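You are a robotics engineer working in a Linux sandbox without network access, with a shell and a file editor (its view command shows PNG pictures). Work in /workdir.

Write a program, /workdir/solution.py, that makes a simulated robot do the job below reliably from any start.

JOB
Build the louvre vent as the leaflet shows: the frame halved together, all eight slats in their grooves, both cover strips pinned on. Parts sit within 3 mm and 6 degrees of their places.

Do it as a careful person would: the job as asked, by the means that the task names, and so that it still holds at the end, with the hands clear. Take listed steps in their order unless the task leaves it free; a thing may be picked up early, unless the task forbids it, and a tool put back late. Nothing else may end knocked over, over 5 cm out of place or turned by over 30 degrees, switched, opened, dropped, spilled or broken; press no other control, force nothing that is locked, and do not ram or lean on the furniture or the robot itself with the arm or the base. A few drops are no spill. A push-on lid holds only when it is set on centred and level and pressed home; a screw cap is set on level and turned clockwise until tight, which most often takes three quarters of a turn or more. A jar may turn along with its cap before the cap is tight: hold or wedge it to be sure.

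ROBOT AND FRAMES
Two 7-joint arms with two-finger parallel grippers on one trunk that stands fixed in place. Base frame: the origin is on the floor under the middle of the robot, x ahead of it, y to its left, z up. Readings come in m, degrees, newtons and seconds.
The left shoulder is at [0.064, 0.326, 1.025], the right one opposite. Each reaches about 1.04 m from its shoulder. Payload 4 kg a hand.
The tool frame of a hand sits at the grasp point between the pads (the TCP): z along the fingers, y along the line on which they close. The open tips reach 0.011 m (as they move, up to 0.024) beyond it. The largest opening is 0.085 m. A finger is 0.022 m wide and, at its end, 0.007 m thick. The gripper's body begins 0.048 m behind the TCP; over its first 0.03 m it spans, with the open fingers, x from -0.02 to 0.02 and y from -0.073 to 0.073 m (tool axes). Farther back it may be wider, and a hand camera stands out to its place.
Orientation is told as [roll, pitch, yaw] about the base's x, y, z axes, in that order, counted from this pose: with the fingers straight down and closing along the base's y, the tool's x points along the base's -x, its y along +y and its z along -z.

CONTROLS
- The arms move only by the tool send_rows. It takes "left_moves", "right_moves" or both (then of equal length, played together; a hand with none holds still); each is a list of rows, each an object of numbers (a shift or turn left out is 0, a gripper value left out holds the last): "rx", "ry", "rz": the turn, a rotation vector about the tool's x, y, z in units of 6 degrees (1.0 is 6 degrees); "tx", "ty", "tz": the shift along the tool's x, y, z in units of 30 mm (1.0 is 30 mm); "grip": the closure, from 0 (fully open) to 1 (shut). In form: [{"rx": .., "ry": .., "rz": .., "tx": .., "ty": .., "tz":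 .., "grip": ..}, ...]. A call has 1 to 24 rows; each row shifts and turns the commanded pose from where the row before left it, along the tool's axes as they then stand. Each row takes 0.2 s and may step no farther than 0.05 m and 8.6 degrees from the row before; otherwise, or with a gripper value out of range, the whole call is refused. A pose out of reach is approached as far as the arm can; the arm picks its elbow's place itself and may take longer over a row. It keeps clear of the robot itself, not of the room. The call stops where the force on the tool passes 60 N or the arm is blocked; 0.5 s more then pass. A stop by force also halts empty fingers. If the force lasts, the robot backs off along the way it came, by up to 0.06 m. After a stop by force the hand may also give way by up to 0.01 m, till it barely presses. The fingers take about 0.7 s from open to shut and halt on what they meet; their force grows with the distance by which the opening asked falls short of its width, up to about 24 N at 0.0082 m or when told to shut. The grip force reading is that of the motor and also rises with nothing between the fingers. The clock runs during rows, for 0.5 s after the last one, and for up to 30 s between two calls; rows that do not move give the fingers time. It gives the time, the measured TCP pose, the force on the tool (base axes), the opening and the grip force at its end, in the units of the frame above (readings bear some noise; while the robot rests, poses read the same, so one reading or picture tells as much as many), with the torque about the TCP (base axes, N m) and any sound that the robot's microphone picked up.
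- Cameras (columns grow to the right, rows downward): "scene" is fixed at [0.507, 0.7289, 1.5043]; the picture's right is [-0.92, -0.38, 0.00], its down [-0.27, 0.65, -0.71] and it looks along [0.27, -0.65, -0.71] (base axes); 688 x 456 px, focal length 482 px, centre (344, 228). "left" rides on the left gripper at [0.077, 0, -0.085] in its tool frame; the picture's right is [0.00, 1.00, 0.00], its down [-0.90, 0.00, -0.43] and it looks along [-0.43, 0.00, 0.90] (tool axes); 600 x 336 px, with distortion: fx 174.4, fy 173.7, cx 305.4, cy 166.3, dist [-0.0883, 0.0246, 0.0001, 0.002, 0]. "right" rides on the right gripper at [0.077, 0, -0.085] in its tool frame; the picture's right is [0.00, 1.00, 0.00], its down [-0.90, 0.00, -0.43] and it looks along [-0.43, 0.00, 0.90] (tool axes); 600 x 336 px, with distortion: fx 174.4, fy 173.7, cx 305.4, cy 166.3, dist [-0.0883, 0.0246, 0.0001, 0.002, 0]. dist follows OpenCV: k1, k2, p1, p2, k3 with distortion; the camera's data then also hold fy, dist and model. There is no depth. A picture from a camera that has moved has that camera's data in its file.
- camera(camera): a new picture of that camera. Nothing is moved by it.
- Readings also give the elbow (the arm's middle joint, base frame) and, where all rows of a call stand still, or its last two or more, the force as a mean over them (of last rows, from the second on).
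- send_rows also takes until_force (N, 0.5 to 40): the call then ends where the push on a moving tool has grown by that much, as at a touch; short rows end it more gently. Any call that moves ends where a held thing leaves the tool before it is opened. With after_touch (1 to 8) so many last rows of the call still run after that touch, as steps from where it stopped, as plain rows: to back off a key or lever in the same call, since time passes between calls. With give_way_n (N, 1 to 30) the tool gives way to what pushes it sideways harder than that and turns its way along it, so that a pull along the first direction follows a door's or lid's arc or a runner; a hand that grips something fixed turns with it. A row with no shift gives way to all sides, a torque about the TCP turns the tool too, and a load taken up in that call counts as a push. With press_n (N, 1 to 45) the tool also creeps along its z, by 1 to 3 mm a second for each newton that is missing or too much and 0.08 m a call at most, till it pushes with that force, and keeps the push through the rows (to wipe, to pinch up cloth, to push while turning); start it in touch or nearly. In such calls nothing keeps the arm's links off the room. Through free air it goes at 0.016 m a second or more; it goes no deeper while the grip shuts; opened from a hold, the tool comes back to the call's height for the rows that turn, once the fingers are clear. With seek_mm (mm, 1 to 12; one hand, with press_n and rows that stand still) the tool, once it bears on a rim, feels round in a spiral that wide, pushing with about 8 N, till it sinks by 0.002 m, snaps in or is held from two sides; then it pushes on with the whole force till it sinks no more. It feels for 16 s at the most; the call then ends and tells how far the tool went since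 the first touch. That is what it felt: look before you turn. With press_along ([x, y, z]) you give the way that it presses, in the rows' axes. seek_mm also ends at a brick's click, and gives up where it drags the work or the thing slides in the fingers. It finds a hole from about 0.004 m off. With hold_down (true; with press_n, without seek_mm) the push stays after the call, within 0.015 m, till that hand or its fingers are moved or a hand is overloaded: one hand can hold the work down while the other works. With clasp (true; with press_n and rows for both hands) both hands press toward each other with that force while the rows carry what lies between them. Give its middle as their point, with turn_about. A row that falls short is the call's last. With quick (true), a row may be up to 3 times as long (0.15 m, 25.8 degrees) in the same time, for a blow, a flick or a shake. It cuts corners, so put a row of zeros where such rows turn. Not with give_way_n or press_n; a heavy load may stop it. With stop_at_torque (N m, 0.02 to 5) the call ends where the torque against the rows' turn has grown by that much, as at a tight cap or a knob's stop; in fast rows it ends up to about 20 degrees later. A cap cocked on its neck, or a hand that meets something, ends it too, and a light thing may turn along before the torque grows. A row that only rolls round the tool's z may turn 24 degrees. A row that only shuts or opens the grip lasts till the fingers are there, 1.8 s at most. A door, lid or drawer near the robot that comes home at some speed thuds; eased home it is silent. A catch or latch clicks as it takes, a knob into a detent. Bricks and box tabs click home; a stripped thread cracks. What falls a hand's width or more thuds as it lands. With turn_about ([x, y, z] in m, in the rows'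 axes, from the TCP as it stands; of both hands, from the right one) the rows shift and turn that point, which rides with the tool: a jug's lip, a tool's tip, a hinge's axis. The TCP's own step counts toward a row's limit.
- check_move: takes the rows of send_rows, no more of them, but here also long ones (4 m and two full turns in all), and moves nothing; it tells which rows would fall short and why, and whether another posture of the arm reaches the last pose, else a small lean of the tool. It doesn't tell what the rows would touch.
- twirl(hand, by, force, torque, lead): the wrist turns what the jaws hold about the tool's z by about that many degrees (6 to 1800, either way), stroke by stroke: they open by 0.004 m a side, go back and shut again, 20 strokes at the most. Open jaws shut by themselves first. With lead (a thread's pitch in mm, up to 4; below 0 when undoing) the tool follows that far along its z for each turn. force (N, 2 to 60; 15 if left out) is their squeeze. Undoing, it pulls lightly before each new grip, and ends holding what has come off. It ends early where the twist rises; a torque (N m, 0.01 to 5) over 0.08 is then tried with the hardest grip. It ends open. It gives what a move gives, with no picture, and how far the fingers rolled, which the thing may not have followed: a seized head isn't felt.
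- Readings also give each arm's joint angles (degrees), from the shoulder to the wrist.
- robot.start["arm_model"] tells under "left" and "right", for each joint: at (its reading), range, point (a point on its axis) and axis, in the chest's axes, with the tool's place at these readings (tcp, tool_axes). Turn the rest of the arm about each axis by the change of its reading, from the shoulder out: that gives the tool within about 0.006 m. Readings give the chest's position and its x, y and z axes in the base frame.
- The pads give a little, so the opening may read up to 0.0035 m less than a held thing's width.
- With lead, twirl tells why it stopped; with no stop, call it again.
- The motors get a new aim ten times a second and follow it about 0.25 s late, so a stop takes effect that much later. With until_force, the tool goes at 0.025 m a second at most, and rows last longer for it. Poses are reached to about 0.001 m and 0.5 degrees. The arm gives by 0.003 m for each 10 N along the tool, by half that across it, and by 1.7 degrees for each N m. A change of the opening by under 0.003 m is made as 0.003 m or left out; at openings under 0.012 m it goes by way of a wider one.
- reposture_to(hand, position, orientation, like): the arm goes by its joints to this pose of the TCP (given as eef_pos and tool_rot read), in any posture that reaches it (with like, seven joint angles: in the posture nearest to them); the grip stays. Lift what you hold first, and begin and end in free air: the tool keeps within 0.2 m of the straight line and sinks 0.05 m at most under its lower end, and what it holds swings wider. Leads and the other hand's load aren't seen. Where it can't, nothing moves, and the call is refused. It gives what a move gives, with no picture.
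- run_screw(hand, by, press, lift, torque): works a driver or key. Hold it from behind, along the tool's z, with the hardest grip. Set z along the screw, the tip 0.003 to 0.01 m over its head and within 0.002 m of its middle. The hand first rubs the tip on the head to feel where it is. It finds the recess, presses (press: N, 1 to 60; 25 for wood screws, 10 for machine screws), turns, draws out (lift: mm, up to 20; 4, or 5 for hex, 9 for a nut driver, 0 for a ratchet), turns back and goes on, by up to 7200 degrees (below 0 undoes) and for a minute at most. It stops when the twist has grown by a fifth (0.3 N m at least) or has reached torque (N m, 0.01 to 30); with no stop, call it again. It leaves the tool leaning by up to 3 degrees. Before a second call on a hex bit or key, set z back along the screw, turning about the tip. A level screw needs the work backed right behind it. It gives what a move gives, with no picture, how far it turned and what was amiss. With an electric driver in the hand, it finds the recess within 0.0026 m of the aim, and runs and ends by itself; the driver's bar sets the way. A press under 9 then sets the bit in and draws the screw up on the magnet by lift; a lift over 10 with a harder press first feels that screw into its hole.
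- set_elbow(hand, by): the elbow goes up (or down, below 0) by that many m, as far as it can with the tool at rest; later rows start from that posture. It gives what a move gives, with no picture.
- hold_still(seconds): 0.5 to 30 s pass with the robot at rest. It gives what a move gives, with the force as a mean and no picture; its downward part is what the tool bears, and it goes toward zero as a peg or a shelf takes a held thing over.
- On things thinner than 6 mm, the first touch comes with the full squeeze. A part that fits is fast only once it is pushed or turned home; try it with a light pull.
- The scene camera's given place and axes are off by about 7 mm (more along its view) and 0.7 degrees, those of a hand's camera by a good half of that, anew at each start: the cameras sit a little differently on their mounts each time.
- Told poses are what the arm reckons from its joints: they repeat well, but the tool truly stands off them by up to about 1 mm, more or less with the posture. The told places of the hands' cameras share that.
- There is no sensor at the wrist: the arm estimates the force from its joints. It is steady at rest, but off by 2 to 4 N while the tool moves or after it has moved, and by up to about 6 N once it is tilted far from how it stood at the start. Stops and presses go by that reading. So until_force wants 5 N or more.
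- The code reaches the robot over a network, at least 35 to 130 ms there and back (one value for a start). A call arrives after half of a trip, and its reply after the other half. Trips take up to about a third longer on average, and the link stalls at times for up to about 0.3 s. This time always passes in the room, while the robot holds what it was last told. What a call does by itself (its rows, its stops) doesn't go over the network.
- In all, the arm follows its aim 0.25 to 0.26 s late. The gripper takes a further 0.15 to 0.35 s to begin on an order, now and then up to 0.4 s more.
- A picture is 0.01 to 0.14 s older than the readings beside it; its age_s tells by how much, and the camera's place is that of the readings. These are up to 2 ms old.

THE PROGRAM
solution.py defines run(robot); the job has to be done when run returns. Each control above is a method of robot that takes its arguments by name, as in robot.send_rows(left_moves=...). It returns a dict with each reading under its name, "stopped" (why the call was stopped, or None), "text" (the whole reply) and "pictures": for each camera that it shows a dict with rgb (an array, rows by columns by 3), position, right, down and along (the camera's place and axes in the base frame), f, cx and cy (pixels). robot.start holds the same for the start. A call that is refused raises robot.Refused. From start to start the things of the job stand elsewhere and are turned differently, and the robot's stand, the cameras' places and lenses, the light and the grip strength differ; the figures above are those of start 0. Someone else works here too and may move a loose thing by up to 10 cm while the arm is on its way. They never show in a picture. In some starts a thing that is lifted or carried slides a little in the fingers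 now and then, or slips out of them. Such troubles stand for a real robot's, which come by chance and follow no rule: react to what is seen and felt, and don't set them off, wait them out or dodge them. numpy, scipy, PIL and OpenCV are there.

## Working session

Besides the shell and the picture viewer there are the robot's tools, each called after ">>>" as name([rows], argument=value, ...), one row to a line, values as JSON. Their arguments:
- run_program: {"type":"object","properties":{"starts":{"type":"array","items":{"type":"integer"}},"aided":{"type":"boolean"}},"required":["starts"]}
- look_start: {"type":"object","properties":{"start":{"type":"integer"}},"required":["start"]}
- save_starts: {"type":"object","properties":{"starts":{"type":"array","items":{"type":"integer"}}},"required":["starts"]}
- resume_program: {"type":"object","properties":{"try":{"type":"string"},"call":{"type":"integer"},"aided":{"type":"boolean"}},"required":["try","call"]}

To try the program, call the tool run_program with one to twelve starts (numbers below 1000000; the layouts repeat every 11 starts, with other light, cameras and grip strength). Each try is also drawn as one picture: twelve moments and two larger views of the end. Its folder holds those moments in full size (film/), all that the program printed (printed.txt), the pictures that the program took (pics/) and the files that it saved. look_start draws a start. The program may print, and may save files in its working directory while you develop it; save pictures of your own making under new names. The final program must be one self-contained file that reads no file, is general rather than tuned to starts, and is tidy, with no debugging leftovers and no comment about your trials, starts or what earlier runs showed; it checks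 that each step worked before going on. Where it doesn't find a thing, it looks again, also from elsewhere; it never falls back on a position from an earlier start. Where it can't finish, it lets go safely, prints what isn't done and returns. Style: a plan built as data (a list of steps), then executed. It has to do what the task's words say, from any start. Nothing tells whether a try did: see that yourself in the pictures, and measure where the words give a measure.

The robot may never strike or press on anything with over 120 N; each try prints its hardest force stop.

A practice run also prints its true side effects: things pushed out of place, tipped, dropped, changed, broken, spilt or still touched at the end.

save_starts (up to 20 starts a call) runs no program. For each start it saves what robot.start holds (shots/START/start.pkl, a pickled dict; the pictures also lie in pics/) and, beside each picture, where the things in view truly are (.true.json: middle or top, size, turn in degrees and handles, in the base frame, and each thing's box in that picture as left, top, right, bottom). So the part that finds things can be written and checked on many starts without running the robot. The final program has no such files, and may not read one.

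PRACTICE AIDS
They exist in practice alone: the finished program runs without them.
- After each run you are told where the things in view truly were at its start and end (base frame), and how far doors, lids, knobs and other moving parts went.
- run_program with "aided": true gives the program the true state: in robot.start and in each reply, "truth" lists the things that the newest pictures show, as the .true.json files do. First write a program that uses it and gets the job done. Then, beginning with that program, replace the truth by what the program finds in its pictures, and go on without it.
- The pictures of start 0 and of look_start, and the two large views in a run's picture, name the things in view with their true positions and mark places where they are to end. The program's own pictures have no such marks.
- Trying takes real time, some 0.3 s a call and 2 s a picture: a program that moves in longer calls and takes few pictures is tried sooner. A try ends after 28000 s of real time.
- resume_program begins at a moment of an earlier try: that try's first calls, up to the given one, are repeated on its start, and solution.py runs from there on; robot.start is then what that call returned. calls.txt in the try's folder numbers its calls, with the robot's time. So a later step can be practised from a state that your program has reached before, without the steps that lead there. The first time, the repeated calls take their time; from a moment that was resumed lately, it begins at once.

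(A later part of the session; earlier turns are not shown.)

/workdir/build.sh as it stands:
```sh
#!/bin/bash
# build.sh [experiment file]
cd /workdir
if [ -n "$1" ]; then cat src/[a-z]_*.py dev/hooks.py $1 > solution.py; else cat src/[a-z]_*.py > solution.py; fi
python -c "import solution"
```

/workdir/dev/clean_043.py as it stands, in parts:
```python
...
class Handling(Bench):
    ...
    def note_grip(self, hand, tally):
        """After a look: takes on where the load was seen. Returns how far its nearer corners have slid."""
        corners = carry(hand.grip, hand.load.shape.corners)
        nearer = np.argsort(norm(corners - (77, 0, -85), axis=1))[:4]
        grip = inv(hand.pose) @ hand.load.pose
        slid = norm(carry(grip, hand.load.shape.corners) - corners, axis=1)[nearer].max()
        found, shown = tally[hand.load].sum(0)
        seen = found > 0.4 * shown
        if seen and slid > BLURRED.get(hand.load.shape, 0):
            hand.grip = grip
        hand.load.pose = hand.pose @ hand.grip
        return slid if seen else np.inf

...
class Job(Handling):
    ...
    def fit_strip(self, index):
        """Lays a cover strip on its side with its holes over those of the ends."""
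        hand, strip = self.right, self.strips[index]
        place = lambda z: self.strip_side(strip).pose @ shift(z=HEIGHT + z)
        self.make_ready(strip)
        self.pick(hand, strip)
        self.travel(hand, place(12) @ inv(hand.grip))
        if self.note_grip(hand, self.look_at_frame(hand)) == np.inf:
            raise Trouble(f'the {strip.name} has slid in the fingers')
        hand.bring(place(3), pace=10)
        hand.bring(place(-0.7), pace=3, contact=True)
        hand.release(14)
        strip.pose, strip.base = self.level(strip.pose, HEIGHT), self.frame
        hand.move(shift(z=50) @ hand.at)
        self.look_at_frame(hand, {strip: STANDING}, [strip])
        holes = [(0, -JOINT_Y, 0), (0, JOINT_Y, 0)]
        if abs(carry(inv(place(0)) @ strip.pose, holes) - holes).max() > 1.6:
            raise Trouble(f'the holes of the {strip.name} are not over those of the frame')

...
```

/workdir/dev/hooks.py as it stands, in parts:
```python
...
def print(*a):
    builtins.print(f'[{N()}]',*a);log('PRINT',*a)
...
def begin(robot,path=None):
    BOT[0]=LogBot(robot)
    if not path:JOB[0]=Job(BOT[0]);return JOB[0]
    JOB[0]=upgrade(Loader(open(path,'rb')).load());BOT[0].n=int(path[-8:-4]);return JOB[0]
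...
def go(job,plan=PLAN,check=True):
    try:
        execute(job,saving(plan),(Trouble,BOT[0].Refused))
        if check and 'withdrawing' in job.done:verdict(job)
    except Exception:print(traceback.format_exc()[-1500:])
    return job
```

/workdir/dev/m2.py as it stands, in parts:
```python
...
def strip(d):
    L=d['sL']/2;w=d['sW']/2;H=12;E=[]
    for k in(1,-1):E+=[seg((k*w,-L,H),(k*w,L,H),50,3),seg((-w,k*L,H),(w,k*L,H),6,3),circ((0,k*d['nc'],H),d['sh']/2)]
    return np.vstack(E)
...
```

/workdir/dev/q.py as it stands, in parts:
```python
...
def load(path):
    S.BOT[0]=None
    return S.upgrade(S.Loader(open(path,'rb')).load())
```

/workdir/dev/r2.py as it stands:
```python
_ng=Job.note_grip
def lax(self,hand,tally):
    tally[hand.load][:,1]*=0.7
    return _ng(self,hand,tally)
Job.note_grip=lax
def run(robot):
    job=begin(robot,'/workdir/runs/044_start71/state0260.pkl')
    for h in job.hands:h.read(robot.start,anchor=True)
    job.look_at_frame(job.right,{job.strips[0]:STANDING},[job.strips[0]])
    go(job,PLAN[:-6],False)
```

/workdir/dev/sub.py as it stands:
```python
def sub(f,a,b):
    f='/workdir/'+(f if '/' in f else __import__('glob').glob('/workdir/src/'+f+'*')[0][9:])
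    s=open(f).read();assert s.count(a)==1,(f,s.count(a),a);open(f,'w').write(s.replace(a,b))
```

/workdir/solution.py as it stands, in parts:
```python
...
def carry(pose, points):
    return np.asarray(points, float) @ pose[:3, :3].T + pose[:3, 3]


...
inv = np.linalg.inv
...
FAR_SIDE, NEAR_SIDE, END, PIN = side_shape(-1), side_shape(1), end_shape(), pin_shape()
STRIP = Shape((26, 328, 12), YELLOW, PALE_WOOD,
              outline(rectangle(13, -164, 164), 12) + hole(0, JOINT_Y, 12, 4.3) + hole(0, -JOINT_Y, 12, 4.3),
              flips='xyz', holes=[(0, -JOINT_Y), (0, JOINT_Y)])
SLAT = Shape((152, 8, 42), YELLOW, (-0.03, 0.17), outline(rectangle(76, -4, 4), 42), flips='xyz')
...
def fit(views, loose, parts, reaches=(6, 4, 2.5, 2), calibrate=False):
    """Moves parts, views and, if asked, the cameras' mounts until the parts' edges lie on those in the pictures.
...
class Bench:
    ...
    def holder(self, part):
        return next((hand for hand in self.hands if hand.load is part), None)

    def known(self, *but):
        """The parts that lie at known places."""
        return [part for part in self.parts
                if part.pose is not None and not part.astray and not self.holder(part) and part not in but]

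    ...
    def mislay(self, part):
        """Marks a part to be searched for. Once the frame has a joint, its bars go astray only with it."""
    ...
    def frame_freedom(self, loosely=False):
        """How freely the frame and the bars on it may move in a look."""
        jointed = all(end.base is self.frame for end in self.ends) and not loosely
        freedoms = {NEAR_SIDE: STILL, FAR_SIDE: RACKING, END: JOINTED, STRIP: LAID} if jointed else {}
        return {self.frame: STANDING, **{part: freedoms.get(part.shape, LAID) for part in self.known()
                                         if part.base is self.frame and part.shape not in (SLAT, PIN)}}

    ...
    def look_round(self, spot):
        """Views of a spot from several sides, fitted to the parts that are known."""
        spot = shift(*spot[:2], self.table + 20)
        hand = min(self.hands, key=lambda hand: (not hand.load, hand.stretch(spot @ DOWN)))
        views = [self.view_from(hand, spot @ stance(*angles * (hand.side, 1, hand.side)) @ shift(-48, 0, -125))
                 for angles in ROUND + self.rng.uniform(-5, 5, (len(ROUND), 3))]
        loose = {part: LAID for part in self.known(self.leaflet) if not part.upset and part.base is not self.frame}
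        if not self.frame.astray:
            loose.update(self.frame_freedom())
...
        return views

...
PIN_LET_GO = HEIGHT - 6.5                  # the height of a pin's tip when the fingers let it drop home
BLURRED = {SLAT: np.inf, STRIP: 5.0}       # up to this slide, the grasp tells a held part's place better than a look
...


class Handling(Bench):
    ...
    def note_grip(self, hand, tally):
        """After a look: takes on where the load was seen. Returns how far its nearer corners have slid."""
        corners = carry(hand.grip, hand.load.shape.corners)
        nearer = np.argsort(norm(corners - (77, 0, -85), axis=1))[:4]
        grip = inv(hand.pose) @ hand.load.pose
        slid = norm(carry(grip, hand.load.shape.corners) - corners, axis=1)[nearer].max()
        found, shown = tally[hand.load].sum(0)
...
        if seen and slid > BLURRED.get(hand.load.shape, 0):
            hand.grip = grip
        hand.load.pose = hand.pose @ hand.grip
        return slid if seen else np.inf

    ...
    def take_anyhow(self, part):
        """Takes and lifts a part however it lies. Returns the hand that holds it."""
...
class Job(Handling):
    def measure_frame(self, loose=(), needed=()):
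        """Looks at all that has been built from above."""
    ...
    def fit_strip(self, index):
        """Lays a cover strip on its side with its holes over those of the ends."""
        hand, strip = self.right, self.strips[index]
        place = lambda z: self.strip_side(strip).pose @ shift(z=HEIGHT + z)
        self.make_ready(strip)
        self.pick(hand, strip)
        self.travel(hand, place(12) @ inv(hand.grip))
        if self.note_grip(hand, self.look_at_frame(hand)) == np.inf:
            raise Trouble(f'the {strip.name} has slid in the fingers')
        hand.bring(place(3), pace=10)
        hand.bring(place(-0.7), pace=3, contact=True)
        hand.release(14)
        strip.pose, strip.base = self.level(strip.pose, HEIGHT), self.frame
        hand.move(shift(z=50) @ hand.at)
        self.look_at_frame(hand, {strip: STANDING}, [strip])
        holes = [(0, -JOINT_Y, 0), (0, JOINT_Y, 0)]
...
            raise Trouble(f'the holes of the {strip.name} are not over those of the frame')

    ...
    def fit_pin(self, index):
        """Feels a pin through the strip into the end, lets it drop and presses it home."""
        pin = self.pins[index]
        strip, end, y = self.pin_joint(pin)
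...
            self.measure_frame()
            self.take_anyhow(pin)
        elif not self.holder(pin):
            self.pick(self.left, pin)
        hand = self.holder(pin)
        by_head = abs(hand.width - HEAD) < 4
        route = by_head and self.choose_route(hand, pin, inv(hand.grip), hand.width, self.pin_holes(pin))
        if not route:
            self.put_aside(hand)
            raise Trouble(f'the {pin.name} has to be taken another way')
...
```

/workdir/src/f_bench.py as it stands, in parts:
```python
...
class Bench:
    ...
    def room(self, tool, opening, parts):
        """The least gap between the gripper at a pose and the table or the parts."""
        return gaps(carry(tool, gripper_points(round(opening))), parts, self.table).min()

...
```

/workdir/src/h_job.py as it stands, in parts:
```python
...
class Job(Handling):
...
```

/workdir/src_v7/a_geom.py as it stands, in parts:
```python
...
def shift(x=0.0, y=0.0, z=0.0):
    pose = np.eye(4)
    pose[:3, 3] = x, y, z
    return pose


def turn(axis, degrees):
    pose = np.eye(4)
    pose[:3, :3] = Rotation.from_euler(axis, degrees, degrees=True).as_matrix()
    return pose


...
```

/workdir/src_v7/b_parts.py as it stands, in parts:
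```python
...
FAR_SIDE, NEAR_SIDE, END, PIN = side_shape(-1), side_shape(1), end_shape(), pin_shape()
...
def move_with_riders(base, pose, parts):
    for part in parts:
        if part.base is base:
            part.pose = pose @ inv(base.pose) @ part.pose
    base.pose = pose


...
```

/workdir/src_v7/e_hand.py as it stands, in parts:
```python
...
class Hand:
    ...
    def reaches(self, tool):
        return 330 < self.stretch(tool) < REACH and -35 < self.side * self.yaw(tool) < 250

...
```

```bash
cd /workdir && cat dev/sub.py && diff -r src src_v7 && python - <<'E'
import sys; sys.path.insert(0,'dev')
from sub import sub
sub('g_', """BLURRED = {SLAT: np.inf, STRIP: 5.0}       # up to this slide, the grasp tells a held part's place better than a look
""", """BLURRED = {SLAT: np.inf, STRIP: 5.0}       # up to this slide, the grasp tells a held part's place better than a look
PLAIN = {STRIP: 0.65}                      # more of these edges have to show, as they look alike all along
""")
sub('g_', "seen = found > 0.4 * shown", "seen = found > PLAIN.get(hand.load.shape, 0.4) * shown")
sub('f_', """            loose.update(self.frame_freedom())
        fit(views, {part: free for part, free in loose.items() if part.shape is not PIN}, self.known())
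""", """            loose.update(self.frame_freedom())
        unsure = [PIN]
        if any(strip.astray for strip in self.strips):  # lying on a side, it would be taken for that side
            unsure += [FAR_SIDE, NEAR_SIDE]
        fit(views, {part: free for part, free in loose.items() if part.shape not in unsure}, self.known())
""")
sub('h_', """        if abs(carry(inv(place(0)) @ strip.pose, holes) - holes).max() > 1.6:
            raise""", """        off = abs(carry(inv(place(0)) @ strip.pose, holes) - holes).max()
        if off > 5:  # it may be much farther off, with an end's hole showing in place of its own
            self.mislay(strip)
        if off > 1.6:
            raise""")
sub('h_', """        if pin.upset and not self.holder(pin):
            self.take_anyhow(pin)""", """        if pin.upset and not self.holder(pin):  # a mishap with it may have shifted the frame
            self.measure_frame()
            self.take_anyhow(pin)""")
E
./build.sh && diff dev/clean_043.py solution.py; awk 'length>120' solution.py | wc -l
```

```text
def sub(f,a,b):
    f='/workdir/'+(f if '/' in f else __import__('glob').glob('/workdir/src/'+f+'*')[0][9:])
    s=open(f).read();assert s.count(a)==1,(f,s.count(a),a);open(f,'w').write(s.replace(a,b))
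1204c1204,1207
<         fit(views, {part: free for part, free in loose.items() if part.shape is not PIN}, self.known())
---
>         unsure = [PIN]
>         if any(strip.astray for strip in self.strips):  # lying on a side, it would be taken for that side
>             unsure += [FAR_SIDE, NEAR_SIDE]
>         fit(views, {part: free for part, free in loose.items() if part.shape not in unsure}, self.known())
1270a1274
> PLAIN = {STRIP: 0.65}                      # more of these edges have to show, as they look alike all along
1306c1310
<         seen = found > 0.4 * shown
---
>         seen = found > PLAIN.get(hand.load.shape, 0.4) * shown
1778c1782,1785
<         if abs(carry(inv(place(0)) @ strip.pose, holes) - holes).max() > 1.6:
---
>         off = abs(carry(inv(place(0)) @ strip.pose, holes) - holes).max()
>         if off > 5:  # it may be much farther off, with an end's hole showing in place of its own
>             self.mislay(strip)
>         if off > 1.6:
1795c1802,1803
<         if pin.upset and not self.holder(pin):
---
>         if pin.upset and not self.holder(pin):  # a mishap with it may have shifted the frame
>             self.measure_frame()
0
```

```bash
cd /workdir && sed -i 's/\*=0.7/*=0.45/; s/PLAN\[:-6\]/PLAN[:-5]/' dev/r2.py && cat dev/r2.py && ./build.sh dev/r2.py
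```

```text
_ng=Job.note_grip
def lax(self,hand,tally):
    tally[hand.load][:,1]*=0.45
    return _ng(self,hand,tally)
Job.note_grip=lax
def run(robot):
    job=begin(robot,'/workdir/runs/044_start71/state0260.pkl')
    for h in job.hands:h.read(robot.start,anchor=True)
    job.look_at_frame(job.right,{job.strips[0]:STANDING},[job.strips[0]])
    go(job,PLAN[:-5],False)
```

>>> resume_program(try="043_start71", call=259, aided=true)

```text
start 71: the program ran to its end; ended at 549 s after 90 calls; force stops 0; side effects: none; picture: runs/052_start71/film.png
truly, at the start (base frame, m): far vent side middle [0.791, -0.026, 0.762], turned -110.0 degrees; near vent side middle [0.603, -0.015, 0.762], turned -105.0 degrees; vent end middle [0.692, -0.224, 0.762], turned -91.0 degrees; cover strip middle [0.723, -0.334, 0.746], turned 0.0 degrees; vent end middle [0.663, -0.278, 0.762], turned -97.0 degrees; cover strip middle [0.784, -0.43, 0.746], turned -10.0 degrees; louvre slat middle [0.767, 0.404, 0.769], turned -102.0 degrees; louvre slat middle [0.761, 0.376, 0.769], turned -102.0 degrees; louvre slat middle [0.755, 0.347, 0.769], turned -102.0 degrees; louvre slat middle [0.749, 0.319, 0.769], turned -102.0 degrees; louvre slat middle [0.743, 0.29, 0.769], turned -102.0 degrees; louvre slat middle [0.736, 0.262, 0.769], turned -102.0 degrees; louvre slat middle [0.73, 0.234, 0.769], turned -102.0 degrees; louvre slat middle [0.724, 0.205, 0.769], turned -102.0 degrees; headed pin middle [0.569, 0.306, 0.769], turned -82.0 degrees; headed pin middle [0.575, 0.268, 0.769], turned -82.0 degrees
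truly, at the end (base frame, m): far vent side middle [0.792, -0.016, 0.762], turned -102.0 degrees; near vent side middle [0.635, 0.017, 0.762], turned -102.0 degrees; vent end middle [0.743, 0.137, 0.762], turned -102.0 degrees; cover strip middle [0.793, -0.016, 0.79], turned 78.0 degrees; vent end middle [0.684, -0.137, 0.762], turned -102.0 degrees; cover strip middle [0.636, 0.017, 0.79], turned 78.0 degrees; louvre slat middle [0.691, -0.099, 0.764], turned -102.0 degrees; louvre slat middle [0.697, -0.07, 0.764], turned -102.0 degrees; louvre slat middle [0.704, -0.042, 0.764], turned -102.0 degrees; louvre slat middle [0.71, -0.014, 0.764], turned -102.0 degrees; louvre slat middle [0.715, 0.015, 0.764], turned -102.0 degrees; louvre slat middle [0.722, 0.043, 0.764], turned -102.0 degrees; louvre slat middle [0.728, 0.071, 0.764], turned -102.0 degrees; louvre slat middle [0.734, 0.1, 0.764], turned -102.0 degrees; headed pin middle [0.569, 0.306, 0.769], turned -82.0 degrees; headed pin middle [0.575, 0.268, 0.769], turned -82.0 degrees
[273] cover strip 2: the holes of the cover strip 2 are not over those of the frame
[307] cover strip 2: the holes of the cover strip 2 are not over those of the frame
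[350] The louvre vent is built.
```

```bash
cd /workdir && ./build.sh; r=$(ls runs | tail -1); echo $r; W=150 ./lg $r 268 999 fits | grep -v "begin\|end 1 \|far side "
```

```text
rep
table 740.4947081193236 site [650.    40.   740.49] -6.000000000000001
```

```bash
cd /workdir && W=150 ./lg 052_start71 268 999 fits | grep -v "begin\|end 1 \|far side "
```

```text
[268] fit right 1 warp [ 0.02 -0.   -0.2   0.01  0.07  0.  ] ((6, 4, 2.5, 2),)
[268]        near side  [ 0.96  0.33 -0.    0.   -0.    0.03] [[3, 3], [0, 0]] missed TRUE [-0.5 -0.1 -0.2]
[268]        end 2  [ 1.04  0.37  0.    0.   -0.    0.03] [[0, 0], [0, 0]] missed TRUE [-1.  -0.5 -0.2]
[268]        cover strip 1  [ 0.97  0.46  0.    0.   -0.    0.04] [[69, 88], [6, 6]]  TRUE [-0.2  0.3 -0.2]
[268]        cover strip 2 HELD [ 0.48  0.2  -1.59 -3.5   0.09 -1.06] [[23, 54], [2, 6]] missed TRUE [  0.9 -97.6  -5.6] BIG at [0.614, -0.078, 0.801]
[268] NOTE_GRIP 12.2
[273] fit right 1 warp [-0.01 -0.   -0.06  0.01  0.07 -0.  ] ((6, 4, 2.5, 2),)
[273]        near side  [-0.41  0.25 -0.    0.   -0.   -0.06] [[0, 0], [0, 0]] missed TRUE [-0.1 -0.4 -0.2]
[273]        end 2  [-0.56  0.16 -0.    0.   -0.   -0.06] [[0, 0], [0, 0]] missed TRUE [-0.4 -0.6 -0.2]
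[273]        cover strip 1  [-0.18  0.11  0.    0.   -0.   -0.02] [[70, 85], [9, 11]]  TRUE [-0.   0.2 -0.2]
[273]        cover strip 2  [-0.19  3.86 -0.    0.   -0.    0.69] [[53, 95], [4, 11]] missed TRUE [  -0.3 -101.4   -0.2] BIG at [0.616, -0.079, 0.79] 
[273] fit right 1 warp [-0.   -0.    0.01 -0.    0.07 -0.  ] ((14, 10, 6, 4, 2.5, 2),)
[273]        near side  [-0.36  0.29 -0.    0.   -0.   -0.04] [[0, 0], [0, 0]] missed TRUE [-0.2 -0.4 -0.2]
[273]        end 2  [-0.45  0.24 -0.    0.   -0.   -0.04] [[0, 0], [0, 0]] missed TRUE [-0.6 -0.7 -0.2]
[273]        cover strip 1  [-0.13  0.22  0.    0.   -0.   -0.03] [[70, 85], [9, 11]]  TRUE [-0.1  0.1 -0.2]
[273]        cover strip 2  [-0.03 -8.11 -0.   -0.   -0.    0.63] [[56, 91], [6, 11]]  TRUE [ -0.2 -89.5  -0.2] BIG at [0.616, -0.079, 0.79] yaw 79.0 
[273] PRINT cover strip 2: the holes of the cover strip 2 are not over those of the frame
[284] fit left 5 warp [-0.19 -0.08  0.18 -0.   -0.04 -0.06] ()
[284] SEARCH 5 80000 share 0.49 [616.75 -78.21 790.6 ] tilt 5 8s TRUE [ 0.6  0.9 -0.5]
[295] fit right 5 warp [ 0.17 -0.04 -0.07 -0.06  0.06 -0.06] ()
[295] SEARCH 5 30000 share 0.48 [616.54 -78.23 790.18] tilt 1 6s TRUE [-0.4 -0.9 -0.2]
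[295] STANDS_READY True
[297] fit right 1 warp [ 0.    0.02  0.07 -0.02  0.   -0.  ] ((6, 4, 2.5, 2),)
[297]        cover strip 2  [ 0.13 -1.24 -0.   -0.   -0.    0.03] [[94, 96], [11, 11]]  TRUE [-0.6  0.4 -0.2]
[302] fit right 1 warp [ 0.02  0.02 -0.11 -0.01  0.05  0.  ] ((6, 4, 2.5, 2),)
[302]        near side  [ 1.01 -0.79 -0.   -0.   -0.    0.  ] [[0, 0], [0, 0]] missed TRUE [-0.6  0.3 -0.2]
[302]        end 2  [ 1.01 -0.79  0.   -0.   -0.    0.  ] [[0, 0], [0, 0]] missed TRUE [-1.1  0.3 -0.2]
[302]        cover strip 1  [ 0.74 -0.64  0.   -0.   -0.    0.12] [[68, 88], [6, 6]]  TRUE [-0.2  0.3 -0.2]
[302]        cover strip 2 HELD [ 0.3   1.18  0.54 -0.86  0.06  0.11] [[45, 46], [3, 3]]  TRUE [-0.3 -1.7 -0.2]
[302] NOTE_GRIP 2.4
[307] fit right 1 warp [-0.   -0.   -0.06 -0.02  0.02  0.  ] ((6, 4, 2.5, 2),)
[307]        near side  [-0.23  0.36 -0.   -0.   -0.   -0.  ] [[0, 0], [0, 0]] missed TRUE [-0.4 -0.1 -0.2]
[307]        end 2  [-0.24  0.35  0.   -0.   -0.   -0.  ] [[0, 0], [0, 0]] missed TRUE [-0.9 -0.  -0.2]
[307]        cover strip 1  [ 0.18  0.35  0.   -0.   -0.   -0.09] [[75, 87], [10, 11]]  TRUE [-0.4 -0.  -0.2]
[307]        cover strip 2  [ 0.94  0.54 -0.   -0.   -0.    0.22] [[94, 95], [11, 11]]  TRUE [-0.8  0.5 -0.2]
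[307] PRINT cover strip 2: the holes of the cover strip 2 are not over those of the frame
[309] fit right 1 warp [ 0.   -0.    0.06  0.01 -0.    0.  ] ((6, 4, 2.5, 2),)
[309]        cover strip 2  [ 0.04 -0.09 -0.    0.    0.   -0.04] [[93, 96], [11, 11]]  TRUE [-0.9  0.6 -0.2]
[314] fit right 1 warp [-0.    0.01 -0.18 -0.01  0.06  0.  ] ((6, 4, 2.5, 2),)
[314]        near side  [-0.11 -0.09 -0.   -0.   -0.   -0.05] [[0, 0], [0, 0]] missed TRUE [-0.3  0.  -0.2]
[314]        end 2  [-0.23 -0.16  0.   -0.   -0.   -0.05] [[0, 0], [0, 0]] missed TRUE [-0.7  0.1 -0.2]
[314]        cover strip 1  [-0.19 -0.14  0.   -0.   -0.    0.02] [[70, 88], [6, 6]]  TRUE [-0.2  0.1 -0.2]
[314]        cover strip 2 HELD [ 0.16  1.38  0.69 -1.    0.03 -0.23] [[44, 46], [3, 3]]  TRUE [ 0.3 -1.2 -0.9]
[314] NOTE_GRIP 2.8
[319] fit right 1 warp [ 0.   -0.    0.09  0.    0.06  0.  ] ((6, 4, 2.5, 2),)
[319]        near side  [ 0.06 -0.17 -0.   -0.   -0.    0.07] [[0, 0], [0, 0]] missed TRUE [-0.4  0.2 -0.2]
[319]        end 2  [ 0.23 -0.07 -0.   -0.   -0.    0.07] [[0, 0], [0, 0]] missed TRUE [-0.9  0.2 -0.2]
[319]        cover strip 1  [-0.08  0.03  0.   -0.   -0.    0.05] [[76, 87], [9, 11]]  TRUE [-0.1  0.1 -0.2]
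[319]        cover strip 2  [ 0.35 -0.07 -0.   -0.   -0.   -0.06] [[94, 95], [11, 11]]  TRUE [ 0.1  0.4 -0.2]
[319] ==== cover strip 2
[322] fit left 1 warp [-0.    0.12 -0.1  -0.01  0.01  0.01] ((6, 4, 2.5, 2),)
[322]        pin block  [-0.29 -0.06  0.    0.    0.   -0.05] [[38, 39], [14, 14]]  
[326] CAN_FOLLOW True
[326] CHOOSE_ROUTE [array([ 763., -154.,  778.])]
[328] fit left 1 warp [ 0.6  -0.3  -0.    0.03  0.05  0.07] ((6, 4, 2.5, 2),)
[328]        near side  [-0.08  1.   -0.    0.   -0.   -0.02] [[0, 0], [0, 0]] missed TRUE [-0.3 -0.8 -0.2]
[328]        end 2  [-0.13  1.01 -0.   -0.   -0.   -0.03] [[33, 33], [0, 0]]  TRUE [-0.8 -0.8 -0.2]
[328]        cover strip 1  [-0.4   0.82 -0.    0.   -0.   -0.04] [[66, 92], [11, 11]]  TRUE [ 0.3 -0.8 -0.2]
[328]        cover strip 2  [-0.08  1.   -0.    0.   -0.   -0.02] [[0, 0], [0, 0]] missed TRUE [ 0.2 -0.6 -0.2]
[328]        pin 1 HELD [-0.64  0.21 -0.   -0.   -0.   -0.  ] [[4, 4], [5, 5]] missed TRUE [-343.4  310.1  -66.5] BIG at [0.575, 0.268, 0.769] yaw -82
[337] FEEL 0.0 9s
[343] FEEL 0.0 8s
[343] SINK [0. 0.] 9s
[350] PRESS -0.8 6s
[350] ==== pin 1
[350] PRINT The louvre vent is built.
```

```bash
cd /workdir && cat dev/x.py; ls dev; cmp solution.py <(cat src/[a-z]_*.py) && echo clean-build-in-place
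```

```text
SEED=1
RATE={PIN:.4,SLAT:.15,END:.4,STRIP:.4,FAR_SIDE:.5,NEAR_SIDE:.5}
MOVE={SLAT:.05,END:.2,STRIP:.2,PIN:.1,FAR_SIDE:.2,NEAR_SIDE:.2}
def run(robot):
    global TRIES
    TRIES=8;KEEP.append(1)
    rng=np.random.default_rng(int(1e4*abs(sum(robot.start['left_eef_pos'])+sum(robot.start['right_eef_pos'])))+SEED)
    job=begin(robot)
    for p in job.parts:
        if rng.random()<RATE.get(p.shape,0):DROPS[p.name]=[rng.uniform(.15,.7)]
    moves={p.name:p for p in job.parts if rng.random()<MOVE.get(p.shape,0)}
    print('DROPS',{k:round(v[0],2) for k,v in DROPS.items()},'MOVES',list(moves))
    def wrap(name,f):
        def g(job,*a):
            p=moves.pop(name,None)
            if p is not None and not p.upset:
                p=p.base if p.base in(job.rack,job.block) else p
                for _ in range(50):
                    ang=rng.uniform(0,6.28);d=rng.uniform(25,100);pose=shift(d*np.cos(ang),d*np.sin(ang))@p.pose@turn('z',rng.uniform(-15,15))
                    if pose[0,3]>560 and pose[0,3]<830 and all(clearance(p.shape,pose,o)>0 for o in job.known(p) if o.base is not p):
                        print('MOVED belief',p.name,(pose-p.pose)[:2,3]);move_with_riders(p,pose,job.parts);break
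            try:f(job,*a)
            except Trouble as t:
                if name.startswith('pin'):
                    fails[name]=fails.get(name,0)+1
                    if fails[name]>=4:
                        print('GIVING UP',name,t);pin=job.pins[a[0]]
                        if job.holder(pin):job.set_down(job.holder(pin))
                        pin.astray=False;pin.pose=shift(400,0,0);return
                raise
        return g
    fails={}
    go(job,[(n,wrap(n,f),*a) for n,f,*a in PLAN])
__pycache__
armerr.py
barpinch.py
calls.py
case.py
clean_043.py
data.py
dragtest.py
eases.py
ends.py
exp1.py
exp2.py
exp3.py
exp4.py
exp5.py
exp6.py
exp7.py
exp8.py
exp9.py
exp_survey.py
fallback_032.py
finder.py
finder2.py
full.py
held.py
hooks.py
hooks_v1.py
kin.py
lay.py
leaf.py
lib.py
logbot.py
m1.py
m2.pkl
m2.py
meas.py
moved.py
pccmp.py
pincases.py
pinch.py
q.py
r1.py
r2.py
rack.py
ray.py
replay.py
res.py
simple.py
sites.py
stress.py
sub.py
surv.pkl
t1.py
t10.py
t11.py
t12.py
t13.py
t2.py
t3.py
t4.py
t5.py
t6.py
t7.py
t8.py
t9.py
tallies.py
tol.py
tol043.txt
track.py
x.py
x2.py
clean-build-in-place
```

```bash
cd /workdir && cat > dev/x3.py <<'E'
SEED=3
MOVE={SLAT:.15,END:.8,STRIP:.7,PIN:.3,FAR_SIDE:.8,NEAR_SIDE:.8}
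def run(robot):
    KEEP.append(1)
    rng=np.random.default_rng(int(1e4*abs(sum(robot.start['left_eef_pos'])+sum(robot.start['right_eef_pos'])))+SEED)
    job=begin(robot)
    moves={p for p in job.parts if rng.random()<MOVE.get(p.shape,0)}
    pick,look,due=Job.pick,Job.look,[]
    def late_pick(self,hand,part,*a,**k):
        if part in moves:moves.discard(part);due[:]=[part]
        try:return pick(self,hand,part,*a,**k)
        finally:due.clear()
    def late_look(self,hand,*a,**k):
        t=look(self,hand,*a,**k)
        if due:
            part=due.pop();p=part.base if part.base in(job.rack,job.block) else part
            along=rng.random()<.65
            for _ in range(200):
                d=rng.uniform(20,100)
                if along:v=(part.pose@part.shape.axes if part.shape is not PIN else p.pose@p.shape.axes)[:2,0]*d*rng.choice([-1,1])+rng.normal(0,2,2)
                else:ang=rng.uniform(0,6.28);v=d*np.array([np.cos(ang),np.sin(ang)])
                pose=shift(*v)@p.pose@turn('z',rng.normal(0,1.5))
                tool=shift(*v,-55)@hand.at
                others=[o for o in job.known(p) if o.base is not p]
                if 540<pose[0,3]<870 and hand.reaches(tool) and job.room(tool,40,others)>3:
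                    print('MOVED belief',part.name,(pose[:3,3]-p.pose[:3,3])@p.pose[:3,:2]);move_with_riders(p,pose,job.parts);break
        return t
    Job.pick,Job.look=late_pick,late_look
    go(job)
E
./build.sh dev/x3.py
```

```text
(no output)
```

>>> run_program(starts=[72,73,74,75], aided=true)

```text
start 72: the program ran to its end; ended at 782 s after 529 calls; force stops 0; side effects: none; picture: runs/053_start72/film.png
truly, at the start (base frame, m): far vent side middle [0.86, 0.005, 0.762], turned -93.0 degrees; near vent side middle [0.701, -0.022, 0.762], turned -97.0 degrees; vent end middle [0.657, -0.23, 0.762], turned -85.0 degrees; cover strip middle [0.742, -0.352, 0.746], turned -1.0 degrees; vent end middle [0.742, -0.279, 0.762], turned -88.0 degrees; cover strip middle [0.72, -0.427, 0.746], turned -7.0 degrees; louvre slat middle [0.788, 0.415, 0.769], turned -104.0 degrees; louvre slat middle [0.781, 0.387, 0.769], turned -104.0 degrees; louvre slat middle [0.774, 0.358, 0.769], turned -104.0 degrees; louvre slat middle [0.767, 0.33, 0.769], turned -104.0 degrees; louvre slat middle [0.76, 0.302, 0.769], turned -104.0 degrees; louvre slat middle [0.753, 0.274, 0.769], turned -104.0 degrees; louvre slat middle [0.746, 0.246, 0.769], turned -104.0 degrees; louvre slat middle [0.739, 0.218, 0.769], turned -104.0 degrees; headed pin middle [0.623, 0.38, 0.769], turned -90.0 degrees; headed pin middle [0.624, 0.342, 0.769], turned -90.0 degrees
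truly, at the end (base frame, m): far vent side middle [0.75, 0.064, 0.762], turned -100.0 degrees; near vent side middle [0.581, 0.036, 0.762], turned -100.0 degrees; vent end middle [0.655, -0.23, 0.762], turned -86.0 degrees; cover strip middle [0.742, -0.352, 0.746], turned -1.0 degrees; vent end middle [0.742, -0.279, 0.762], turned -88.0 degrees; cover strip middle [0.72, -0.427, 0.746], turned -7.0 degrees; louvre slat middle [0.78, 0.442, 0.769], turned -106.0 degrees; louvre slat middle [0.771, 0.414, 0.769], turned -106.0 degrees; louvre slat middle [0.763, 0.387, 0.769], turned -106.0 degrees; louvre slat middle [0.754, 0.359, 0.769], turned -106.0 degrees; louvre slat middle [0.746, 0.331, 0.769], turned -106.0 degrees; louvre slat middle [0.738, 0.303, 0.769], turned -106.0 degrees; louvre slat middle [0.73, 0.275, 0.769], turned -106.0 degrees; louvre slat middle [0.722, 0.248, 0.769], turned -106.0 degrees; headed pin middle [0.623, 0.38, 0.769], turned -90.0 degrees; headed pin middle [0.624, 0.342, 0.769], turned -90.0 degrees
[32] MOVED belief near side [-33.69  26.56]
[36] far side: the near side was not caught
[63] MOVED belief far side [ -8.16 -60.64]
[93] MOVED belief end 1 [-26.58 -13.31]
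[97] end 1: the end 1 was not caught
[123] end 1: the end 1 does not go into its notches
[150] end 1: the end 1 does not go into its notches
[177] end 1: the end 1 does not go into its notches
[204] end 1: the end 1 does not go into its notches
[248] end 1: the end 1 does not go into its notches
[275] end 1: the end 1 does not go into its notches
[311] end 1: the end 1 has not dropped home
[374] end 1: the end 1 has not dropped home
[445] end 1: the end 1 does not go into its notches
[472] end 1: the end 1 does not go into its notches
[516] end 1: the end 1 does not go into its notches
[529] Not done: end 1, end 2, squaring the frame, slat 1, slat 2, slat 3, slat 4, slat 5, slat 6, slat 7, slat 8, checking the slats, squaring the louvre, cover strip 1, cover strip 2, pin 1, pin 2, pin 3, pin 4, last check, withdrawing

start 73: the program ran to its end; ended at 2001 s after 1375 calls; force stops 0; side effects: none; picture: runs/053_start73/film.png
truly, at the start (base frame, m): far vent side middle [0.821, -0.03, 0.762], turned -116.0 degrees; near vent side middle [0.657, 0.029, 0.762], turned -75.0 degrees; vent end middle [0.724, -0.235, 0.762], turned -94.0 degrees; cover strip middle [0.732, -0.338, 0.746], turned -4.0 degrees; vent end middle [0.749, -0.289, 0.762], turned -90.0 degrees; cover strip middle [0.791, -0.426, 0.746], turned -1.0 degrees; louvre slat middle [0.776, 0.432, 0.769], turned -94.0 degrees; louvre slat middle [0.774, 0.403, 0.769], turned -94.0 degrees; louvre slat middle [0.772, 0.374, 0.769], turned -94.0 degrees; louvre slat middle [0.77, 0.345, 0.769], turned -94.0 degrees; louvre slat middle [0.768, 0.317, 0.769], turned -94.0 degrees; louvre slat middle [0.766, 0.288, 0.769], turned -94.0 degrees; louvre slat middle [0.764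, 0.259, 0.769], turned -94.0 degrees; louvre slat middle [0.762, 0.23, 0.769], turned -94.0 degrees; headed pin middle [0.615, 0.398, 0.769], turned -90.0 degrees; headed pin middle [0.615, 0.36, 0.769], turned -90.0 degrees
truly, at the end (base frame, m): far vent side middle [0.733, 0.034, 0.762], turned -96.0 degrees; near vent side middle [0.574, 0.05, 0.762], turned -96.0 degrees; vent end middle [0.668, 0.182, 0.762], turned -96.0 degrees; cover strip middle [0.734, 0.034, 0.79], turned 84.0 degrees; vent end middle [0.639, -0.097, 0.762], turned -96.0 degrees; cover strip middle [0.574, 0.05, 0.79], turned 84.0 degrees; louvre slat middle [0.642, -0.059, 0.764], turned -96.0 degrees; louvre slat middle [0.645, -0.03, 0.764], turned -96.0 degrees; louvre slat middle [0.649, -0.001, 0.764], turned -96.0 degrees; louvre slat middle [0.651, 0.028, 0.764], turned -96.0 degrees; louvre slat middle [0.655, 0.056, 0.764], turned -96.0 degrees; louvre slat middle [0.658, 0.085, 0.764], turned -96.0 degrees; louvre slat middle [0.661, 0.114, 0.764], turned -96.0 degrees; louvre slat middle [0.663, 0.143, 0.764], turned -96.0 degrees; headed pin middle [0.588, 0.189, 0.789], turned -73.0 degrees; headed pin middle [0.719, -0.105, 0.789], turned -10.0 degrees
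[32] MOVED belief near side [ 16.56 -23.7 ]
[36] far side: the near side was not caught
[90] far side: the near side is not where it was
[176] MOVED belief end 1 [-43.23  26.07]
[180] end 1: the end 1 was not caught
[248] MOVED belief end 2 [90.88 -0.57]
[253] end 2: the end 2 has slid in the fingers
[270] end 2: the end 2 is not where it was
[378] MOVED belief slat 5 [44.64 -1.39]
[383] slat 5: the slat 5 has slid in the fingers
[402] slat 5: the slat 5 is not where it was
[434] slat 6: the slat 6 is not where it was
[454] slat 6: the slat 6 does not go into its grooves
[486] MOVED belief slat 7 [87.45  1.06]
[491] slat 7: the slat 7 has slid in the fingers
[510] slat 7: the slat 7 is not where it was
[546] slat 7: the slat 7 does not go into its grooves
[572] slat 7: the slat 7 does not go into its grooves
[597] slat 7: the slat 7 does not go into its grooves
[630] slat 8: the slat 8 is not where it was
[675] cover strip 1: the cover strip 1 is not where it was
[710] MOVED belief cover strip 2 [ 3.74 29.34]
[720] cover strip 2: the holes of the cover strip 2 are not over those of the frame
[726] cover strip 2: the cover strip 2 slipped out of the fingers
[753] MOVED belief pin 1 [-1.37 67.95]
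[872] pin 1: the pin 1 does not find its hole
[1035] pin 1: the pin 1 is not home
[1164] pin 2: the pin block is not where it was
[1220] pin 3: the pin 3 was not caught
[1370] The louvre vent is built.
[1375] VERDICT 0.7 0.9 0.6 0.6 1.3 1.2 0.5 1.0 1.2 1.1 0.9 1.0 0.9 1.3 ? 1.2 0.5 ?

start 74: the program ran to its end; ended at 1831 s after 1132 calls; force stops 0; side effects: none; picture: runs/053_start74/film.png
truly, at the start (base frame, m): far vent side middle [0.794, -0.025, 0.762], turned -104.0 degrees; near vent side middle [0.626, -0.037, 0.762], turned -108.0 degrees; vent end middle [0.736, -0.229, 0.762], turned -88.0 degrees; cover strip middle [0.738, -0.343, 0.746], turned 1.0 degrees; vent end middle [0.717, -0.283, 0.762], turned -83.0 degrees; cover strip middle [0.8, -0.453, 0.746], turned 12.0 degrees; louvre slat middle [0.736, 0.422, 0.769], turned -92.0 degrees; louvre slat middle [0.735, 0.393, 0.769], turned -92.0 degrees; louvre slat middle [0.733, 0.364, 0.769], turned -92.0 degrees; louvre slat middle [0.732, 0.335, 0.769], turned -92.0 degrees; louvre slat middle [0.731, 0.306, 0.769], turned -92.0 degrees; louvre slat middle [0.73, 0.277, 0.769], turned -92.0 degrees; louvre slat middle [0.728, 0.248, 0.769], turned -92.0 degrees; louvre slat middle [0.727, 0.219, 0.769], turned -92.0 degrees; headed pin middle [0.577, 0.283, 0.769], turned -93.0 degrees; headed pin middle [0.575, 0.246, 0.769], turned -93.0 degrees
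truly, at the end (base frame, m): far vent side middle [0.781, -0.012, 0.762], turned -102.0 degrees; near vent side middle [0.624, 0.019, 0.762], turned -102.0 degrees; vent end middle [0.73, 0.141, 0.762], turned 79.0 degrees; cover strip middle [0.781, -0.012, 0.79], turned 78.0 degrees; vent end middle [0.674, -0.134, 0.762], turned -101.0 degrees; cover strip middle [0.624, 0.019, 0.79], turned 78.0 degrees; louvre slat middle [0.681, -0.096, 0.764], turned -101.0 degrees; louvre slat middle [0.687, -0.068, 0.764], turned -101.0 degrees; louvre slat middle [0.692, -0.039, 0.764], turned -101.0 degrees; louvre slat middle [0.699, -0.011, 0.764], turned -101.0 degrees; louvre slat middle [0.704, 0.018, 0.764], turned -101.0 degrees; louvre slat middle [0.71, 0.046, 0.764], turned -101.0 degrees; louvre slat middle [0.717, 0.074, 0.764], turned -101.0 degrees; louvre slat middle [0.722, 0.103, 0.764], turned -101.0 degrees; headed pin middle [0.652, 0.156, 0.789], turned -76.0 degrees; headed pin middle [0.595, -0.118, 0.789], turned -113.0 degrees
[32] MOVED belief far side [ 0.72 23.81]
[45] MOVED belief near side [  0.47 -62.2 ]
[56] near side: the near side is not where it was
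[74] near side: the near side slipped out of the fingers
[109] end 1: the end 1 slipped out of the fingers
[144] end 1: the end 1 has not dropped home
[205] end 1: the end 1 has not dropped home
[266] end 1: the end 1 has not dropped home
[321] end 1: the end 1 is not where it was
[388] end 1: the end 1 does not go into its notches
[416] end 1: the end 1 does not go into its notches
[447] end 1: the end 1 has not dropped home
[506] end 1: the end 1 has not dropped home
[541] end 1: the near side is not where it was
[647] end 1: the end 1 is not where it was
[752] end 2: the end 2 slipped out of the fingers
[915] MOVED belief cover strip 1 [ 1.35 66.39]
[925] cover strip 1: the holes of the cover strip 1 are not over those of the frame
[1002] MOVED belief pin 2 [  1.28 -42.46]
[1007] pin 2: the pin 2 was not caught
[1127] The louvre vent is built.
[1132] VERDICT 1.8 1.0 0.9 1.1 0.5 0.2 1.0 0.6 1.0 0.6 0.9 0.7 0.9 1.8 0.3 0.7 ? ?

start 75: the program ran to its end; ended at 1145 s after 732 calls; force stops 0; side effects: none; picture: runs/053_start75/film.png
truly, at the start (base frame, m): far vent side middle [0.775, -0.027, 0.762], turned -97.0 degrees; near vent side middle [0.693, 0.014, 0.762], turned -91.0 degrees; vent end middle [0.757, -0.237, 0.762], turned -89.0 degrees; cover strip middle [0.778, -0.34, 0.746], turned -4.0 degrees; vent end middle [0.698, -0.281, 0.762], turned -90.0 degrees; cover strip middle [0.814, -0.418, 0.746], turned 1.0 degrees; louvre slat middle [0.782, 0.444, 0.769], turned -101.0 degrees; louvre slat middle [0.776, 0.416, 0.769], turned -101.0 degrees; louvre slat middle [0.771, 0.387, 0.769], turned -101.0 degrees; louvre slat middle [0.765, 0.359, 0.769], turned -101.0 degrees; louvre slat middle [0.76, 0.33, 0.769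], turned -101.0 degrees; louvre slat middle [0.754, 0.302, 0.769], turned -101.0 degrees; louvre slat middle [0.749, 0.273, 0.769], turned -101.0 degrees; louvre slat middle [0.743, 0.245, 0.769], turned -101.0 degrees; headed pin middle [0.573, 0.252, 0.769], turned -88.0 degrees; headed pin middle [0.575, 0.214, 0.769], turned -88.0 degrees
truly, at the end (base frame, m): far vent side middle [0.791, -0.015, 0.762], turned -101.0 degrees; near vent side middle [0.634, 0.017, 0.762], turned -101.0 degrees; vent end middle [0.739, 0.138, 0.762], turned -101.0 degrees; cover strip middle [0.791, -0.015, 0.79], turned 79.0 degrees; vent end middle [0.686, -0.136, 0.762], turned -101.0 degrees; cover strip middle [0.634, 0.017, 0.79], turned 79.0 degrees; louvre slat middle [0.693, -0.099, 0.764], turned -101.0 degrees; louvre slat middle [0.698, -0.071, 0.764], turned -101.0 degrees; louvre slat middle [0.704, -0.042, 0.764], turned -101.0 degrees; louvre slat middle [0.709, -0.014, 0.764], turned -101.0 degrees; louvre slat middle [0.716, 0.015, 0.764], turned -101.0 degrees; louvre slat middle [0.72, 0.043, 0.764], turned -101.0 degrees; louvre slat middle [0.726, 0.072, 0.764], turned -101.0 degrees; louvre slat middle [0.731, 0.1, 0.764], turned -101.0 degrees; headed pin middle [0.66, 0.154, 0.789], turned -80.0 degrees; headed pin middle [0.608, -0.121, 0.789], turned -112.0 degrees
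[32] MOVED belief far side [  0.51 -93.65]
[43] far side: the far side is not where it was
[162] MOVED belief end 2 [-64.79   4.24]
[167] end 2: the end 2 has slid in the fingers
[184] end 2: the end 2 is not where it was
[306] MOVED belief slat 6 [51.37 -2.31]
[311] slat 6: the slat 6 has slid in the fingers
[338] slat 6: the slat 6 is not where it was
[374] slat 6: the slat 6 does not go into its grooves
[405] slat 7: the slat 7 is not where it was
[464] MOVED belief cover strip 1 [-24.91 -22.92]
[468] cover strip 1: the cover strip 1 was not caught
[493] MOVED belief cover strip 2 [ -4.1  -33.61]
[503] cover strip 2: the cover strip 2 is not where it was
[560] MOVED belief pin 2 [ 1.16 58.36]
[564] pin 2: the pin 2 was not caught
[645] MOVED belief pin 4 [-0.14 76.82]
[650] pin 4: the pin 4 was not caught
[727] The louvre vent is built.
[732] VERDICT 1.6 0.9 1.4 1.5 1.5 1.8 1.4 1.7 1.7 1.7 1.2 1.7 1.0 1.6 2.0 1.4 ? ?
```

```bash
cd /workdir && ./build.sh
```

```text
(no output)
```

```bash
cd /workdir && ls && wc -l src/* solution.py && cat build.sh && diff solution.py dev/clean_043.py
```

```text
build.sh
dev
dev.txt
fits.py
lg
mont.py
pics
runs
shots
solution.py
src
src_v1
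src_v2
src_v3
src_v4
src_v5
src_v6
src_v7
start0
v
    71 src/a_geom.py
   191 src/b_parts.py
   278 src/d_vision.py
   161 src/d_wsearch.py
   171 src/e_hand.py
    67 src/e_pinch.py
   327 src/f_bench.py
   284 src/g_handling.py
   343 src/h_job.py
  1893 solution.py
  3786 total
#!/bin/bash
# build.sh [experiment file]
cd /workdir
if [ -n "$1" ]; then cat src/[a-z]_*.py dev/hooks.py $1 > solution.py; else cat src/[a-z]_*.py > solution.py; fi
python -c "import solution"
1204,1207c1204
<         unsure = [PIN]
<         if any(strip.astray for strip in self.strips):  # lying on a side, it would be taken for that side
<             unsure += [FAR_SIDE, NEAR_SIDE]
<         fit(views, {part: free for part, free in loose.items() if part.shape not in unsure}, self.known())
---
>         fit(views, {part: free for part, free in loose.items() if part.shape is not PIN}, self.known())
1274d1270
< PLAIN = {STRIP: 0.65}                      # more of these edges have to show, as they look alike all along
1310c1306
<         seen = found > PLAIN.get(hand.load.shape, 0.4) * shown
---
>         seen = found > 0.4 * shown
1782,1785c1778
<         off = abs(carry(inv(place(0)) @ strip.pose, holes) - holes).max()
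<         if off > 5:  # it may be much farther off, with an end's hole showing in place of its own
<             self.mislay(strip)
<         if off > 1.6:
---
>         if abs(carry(inv(place(0)) @ strip.pose, holes) - holes).max() > 1.6:
1802,1803c1795
<         if pin.upset and not self.holder(pin):  # a mishap with it may have shifted the frame
<             self.measure_frame()
---
>         if pin.upset and not self.holder(pin):
```

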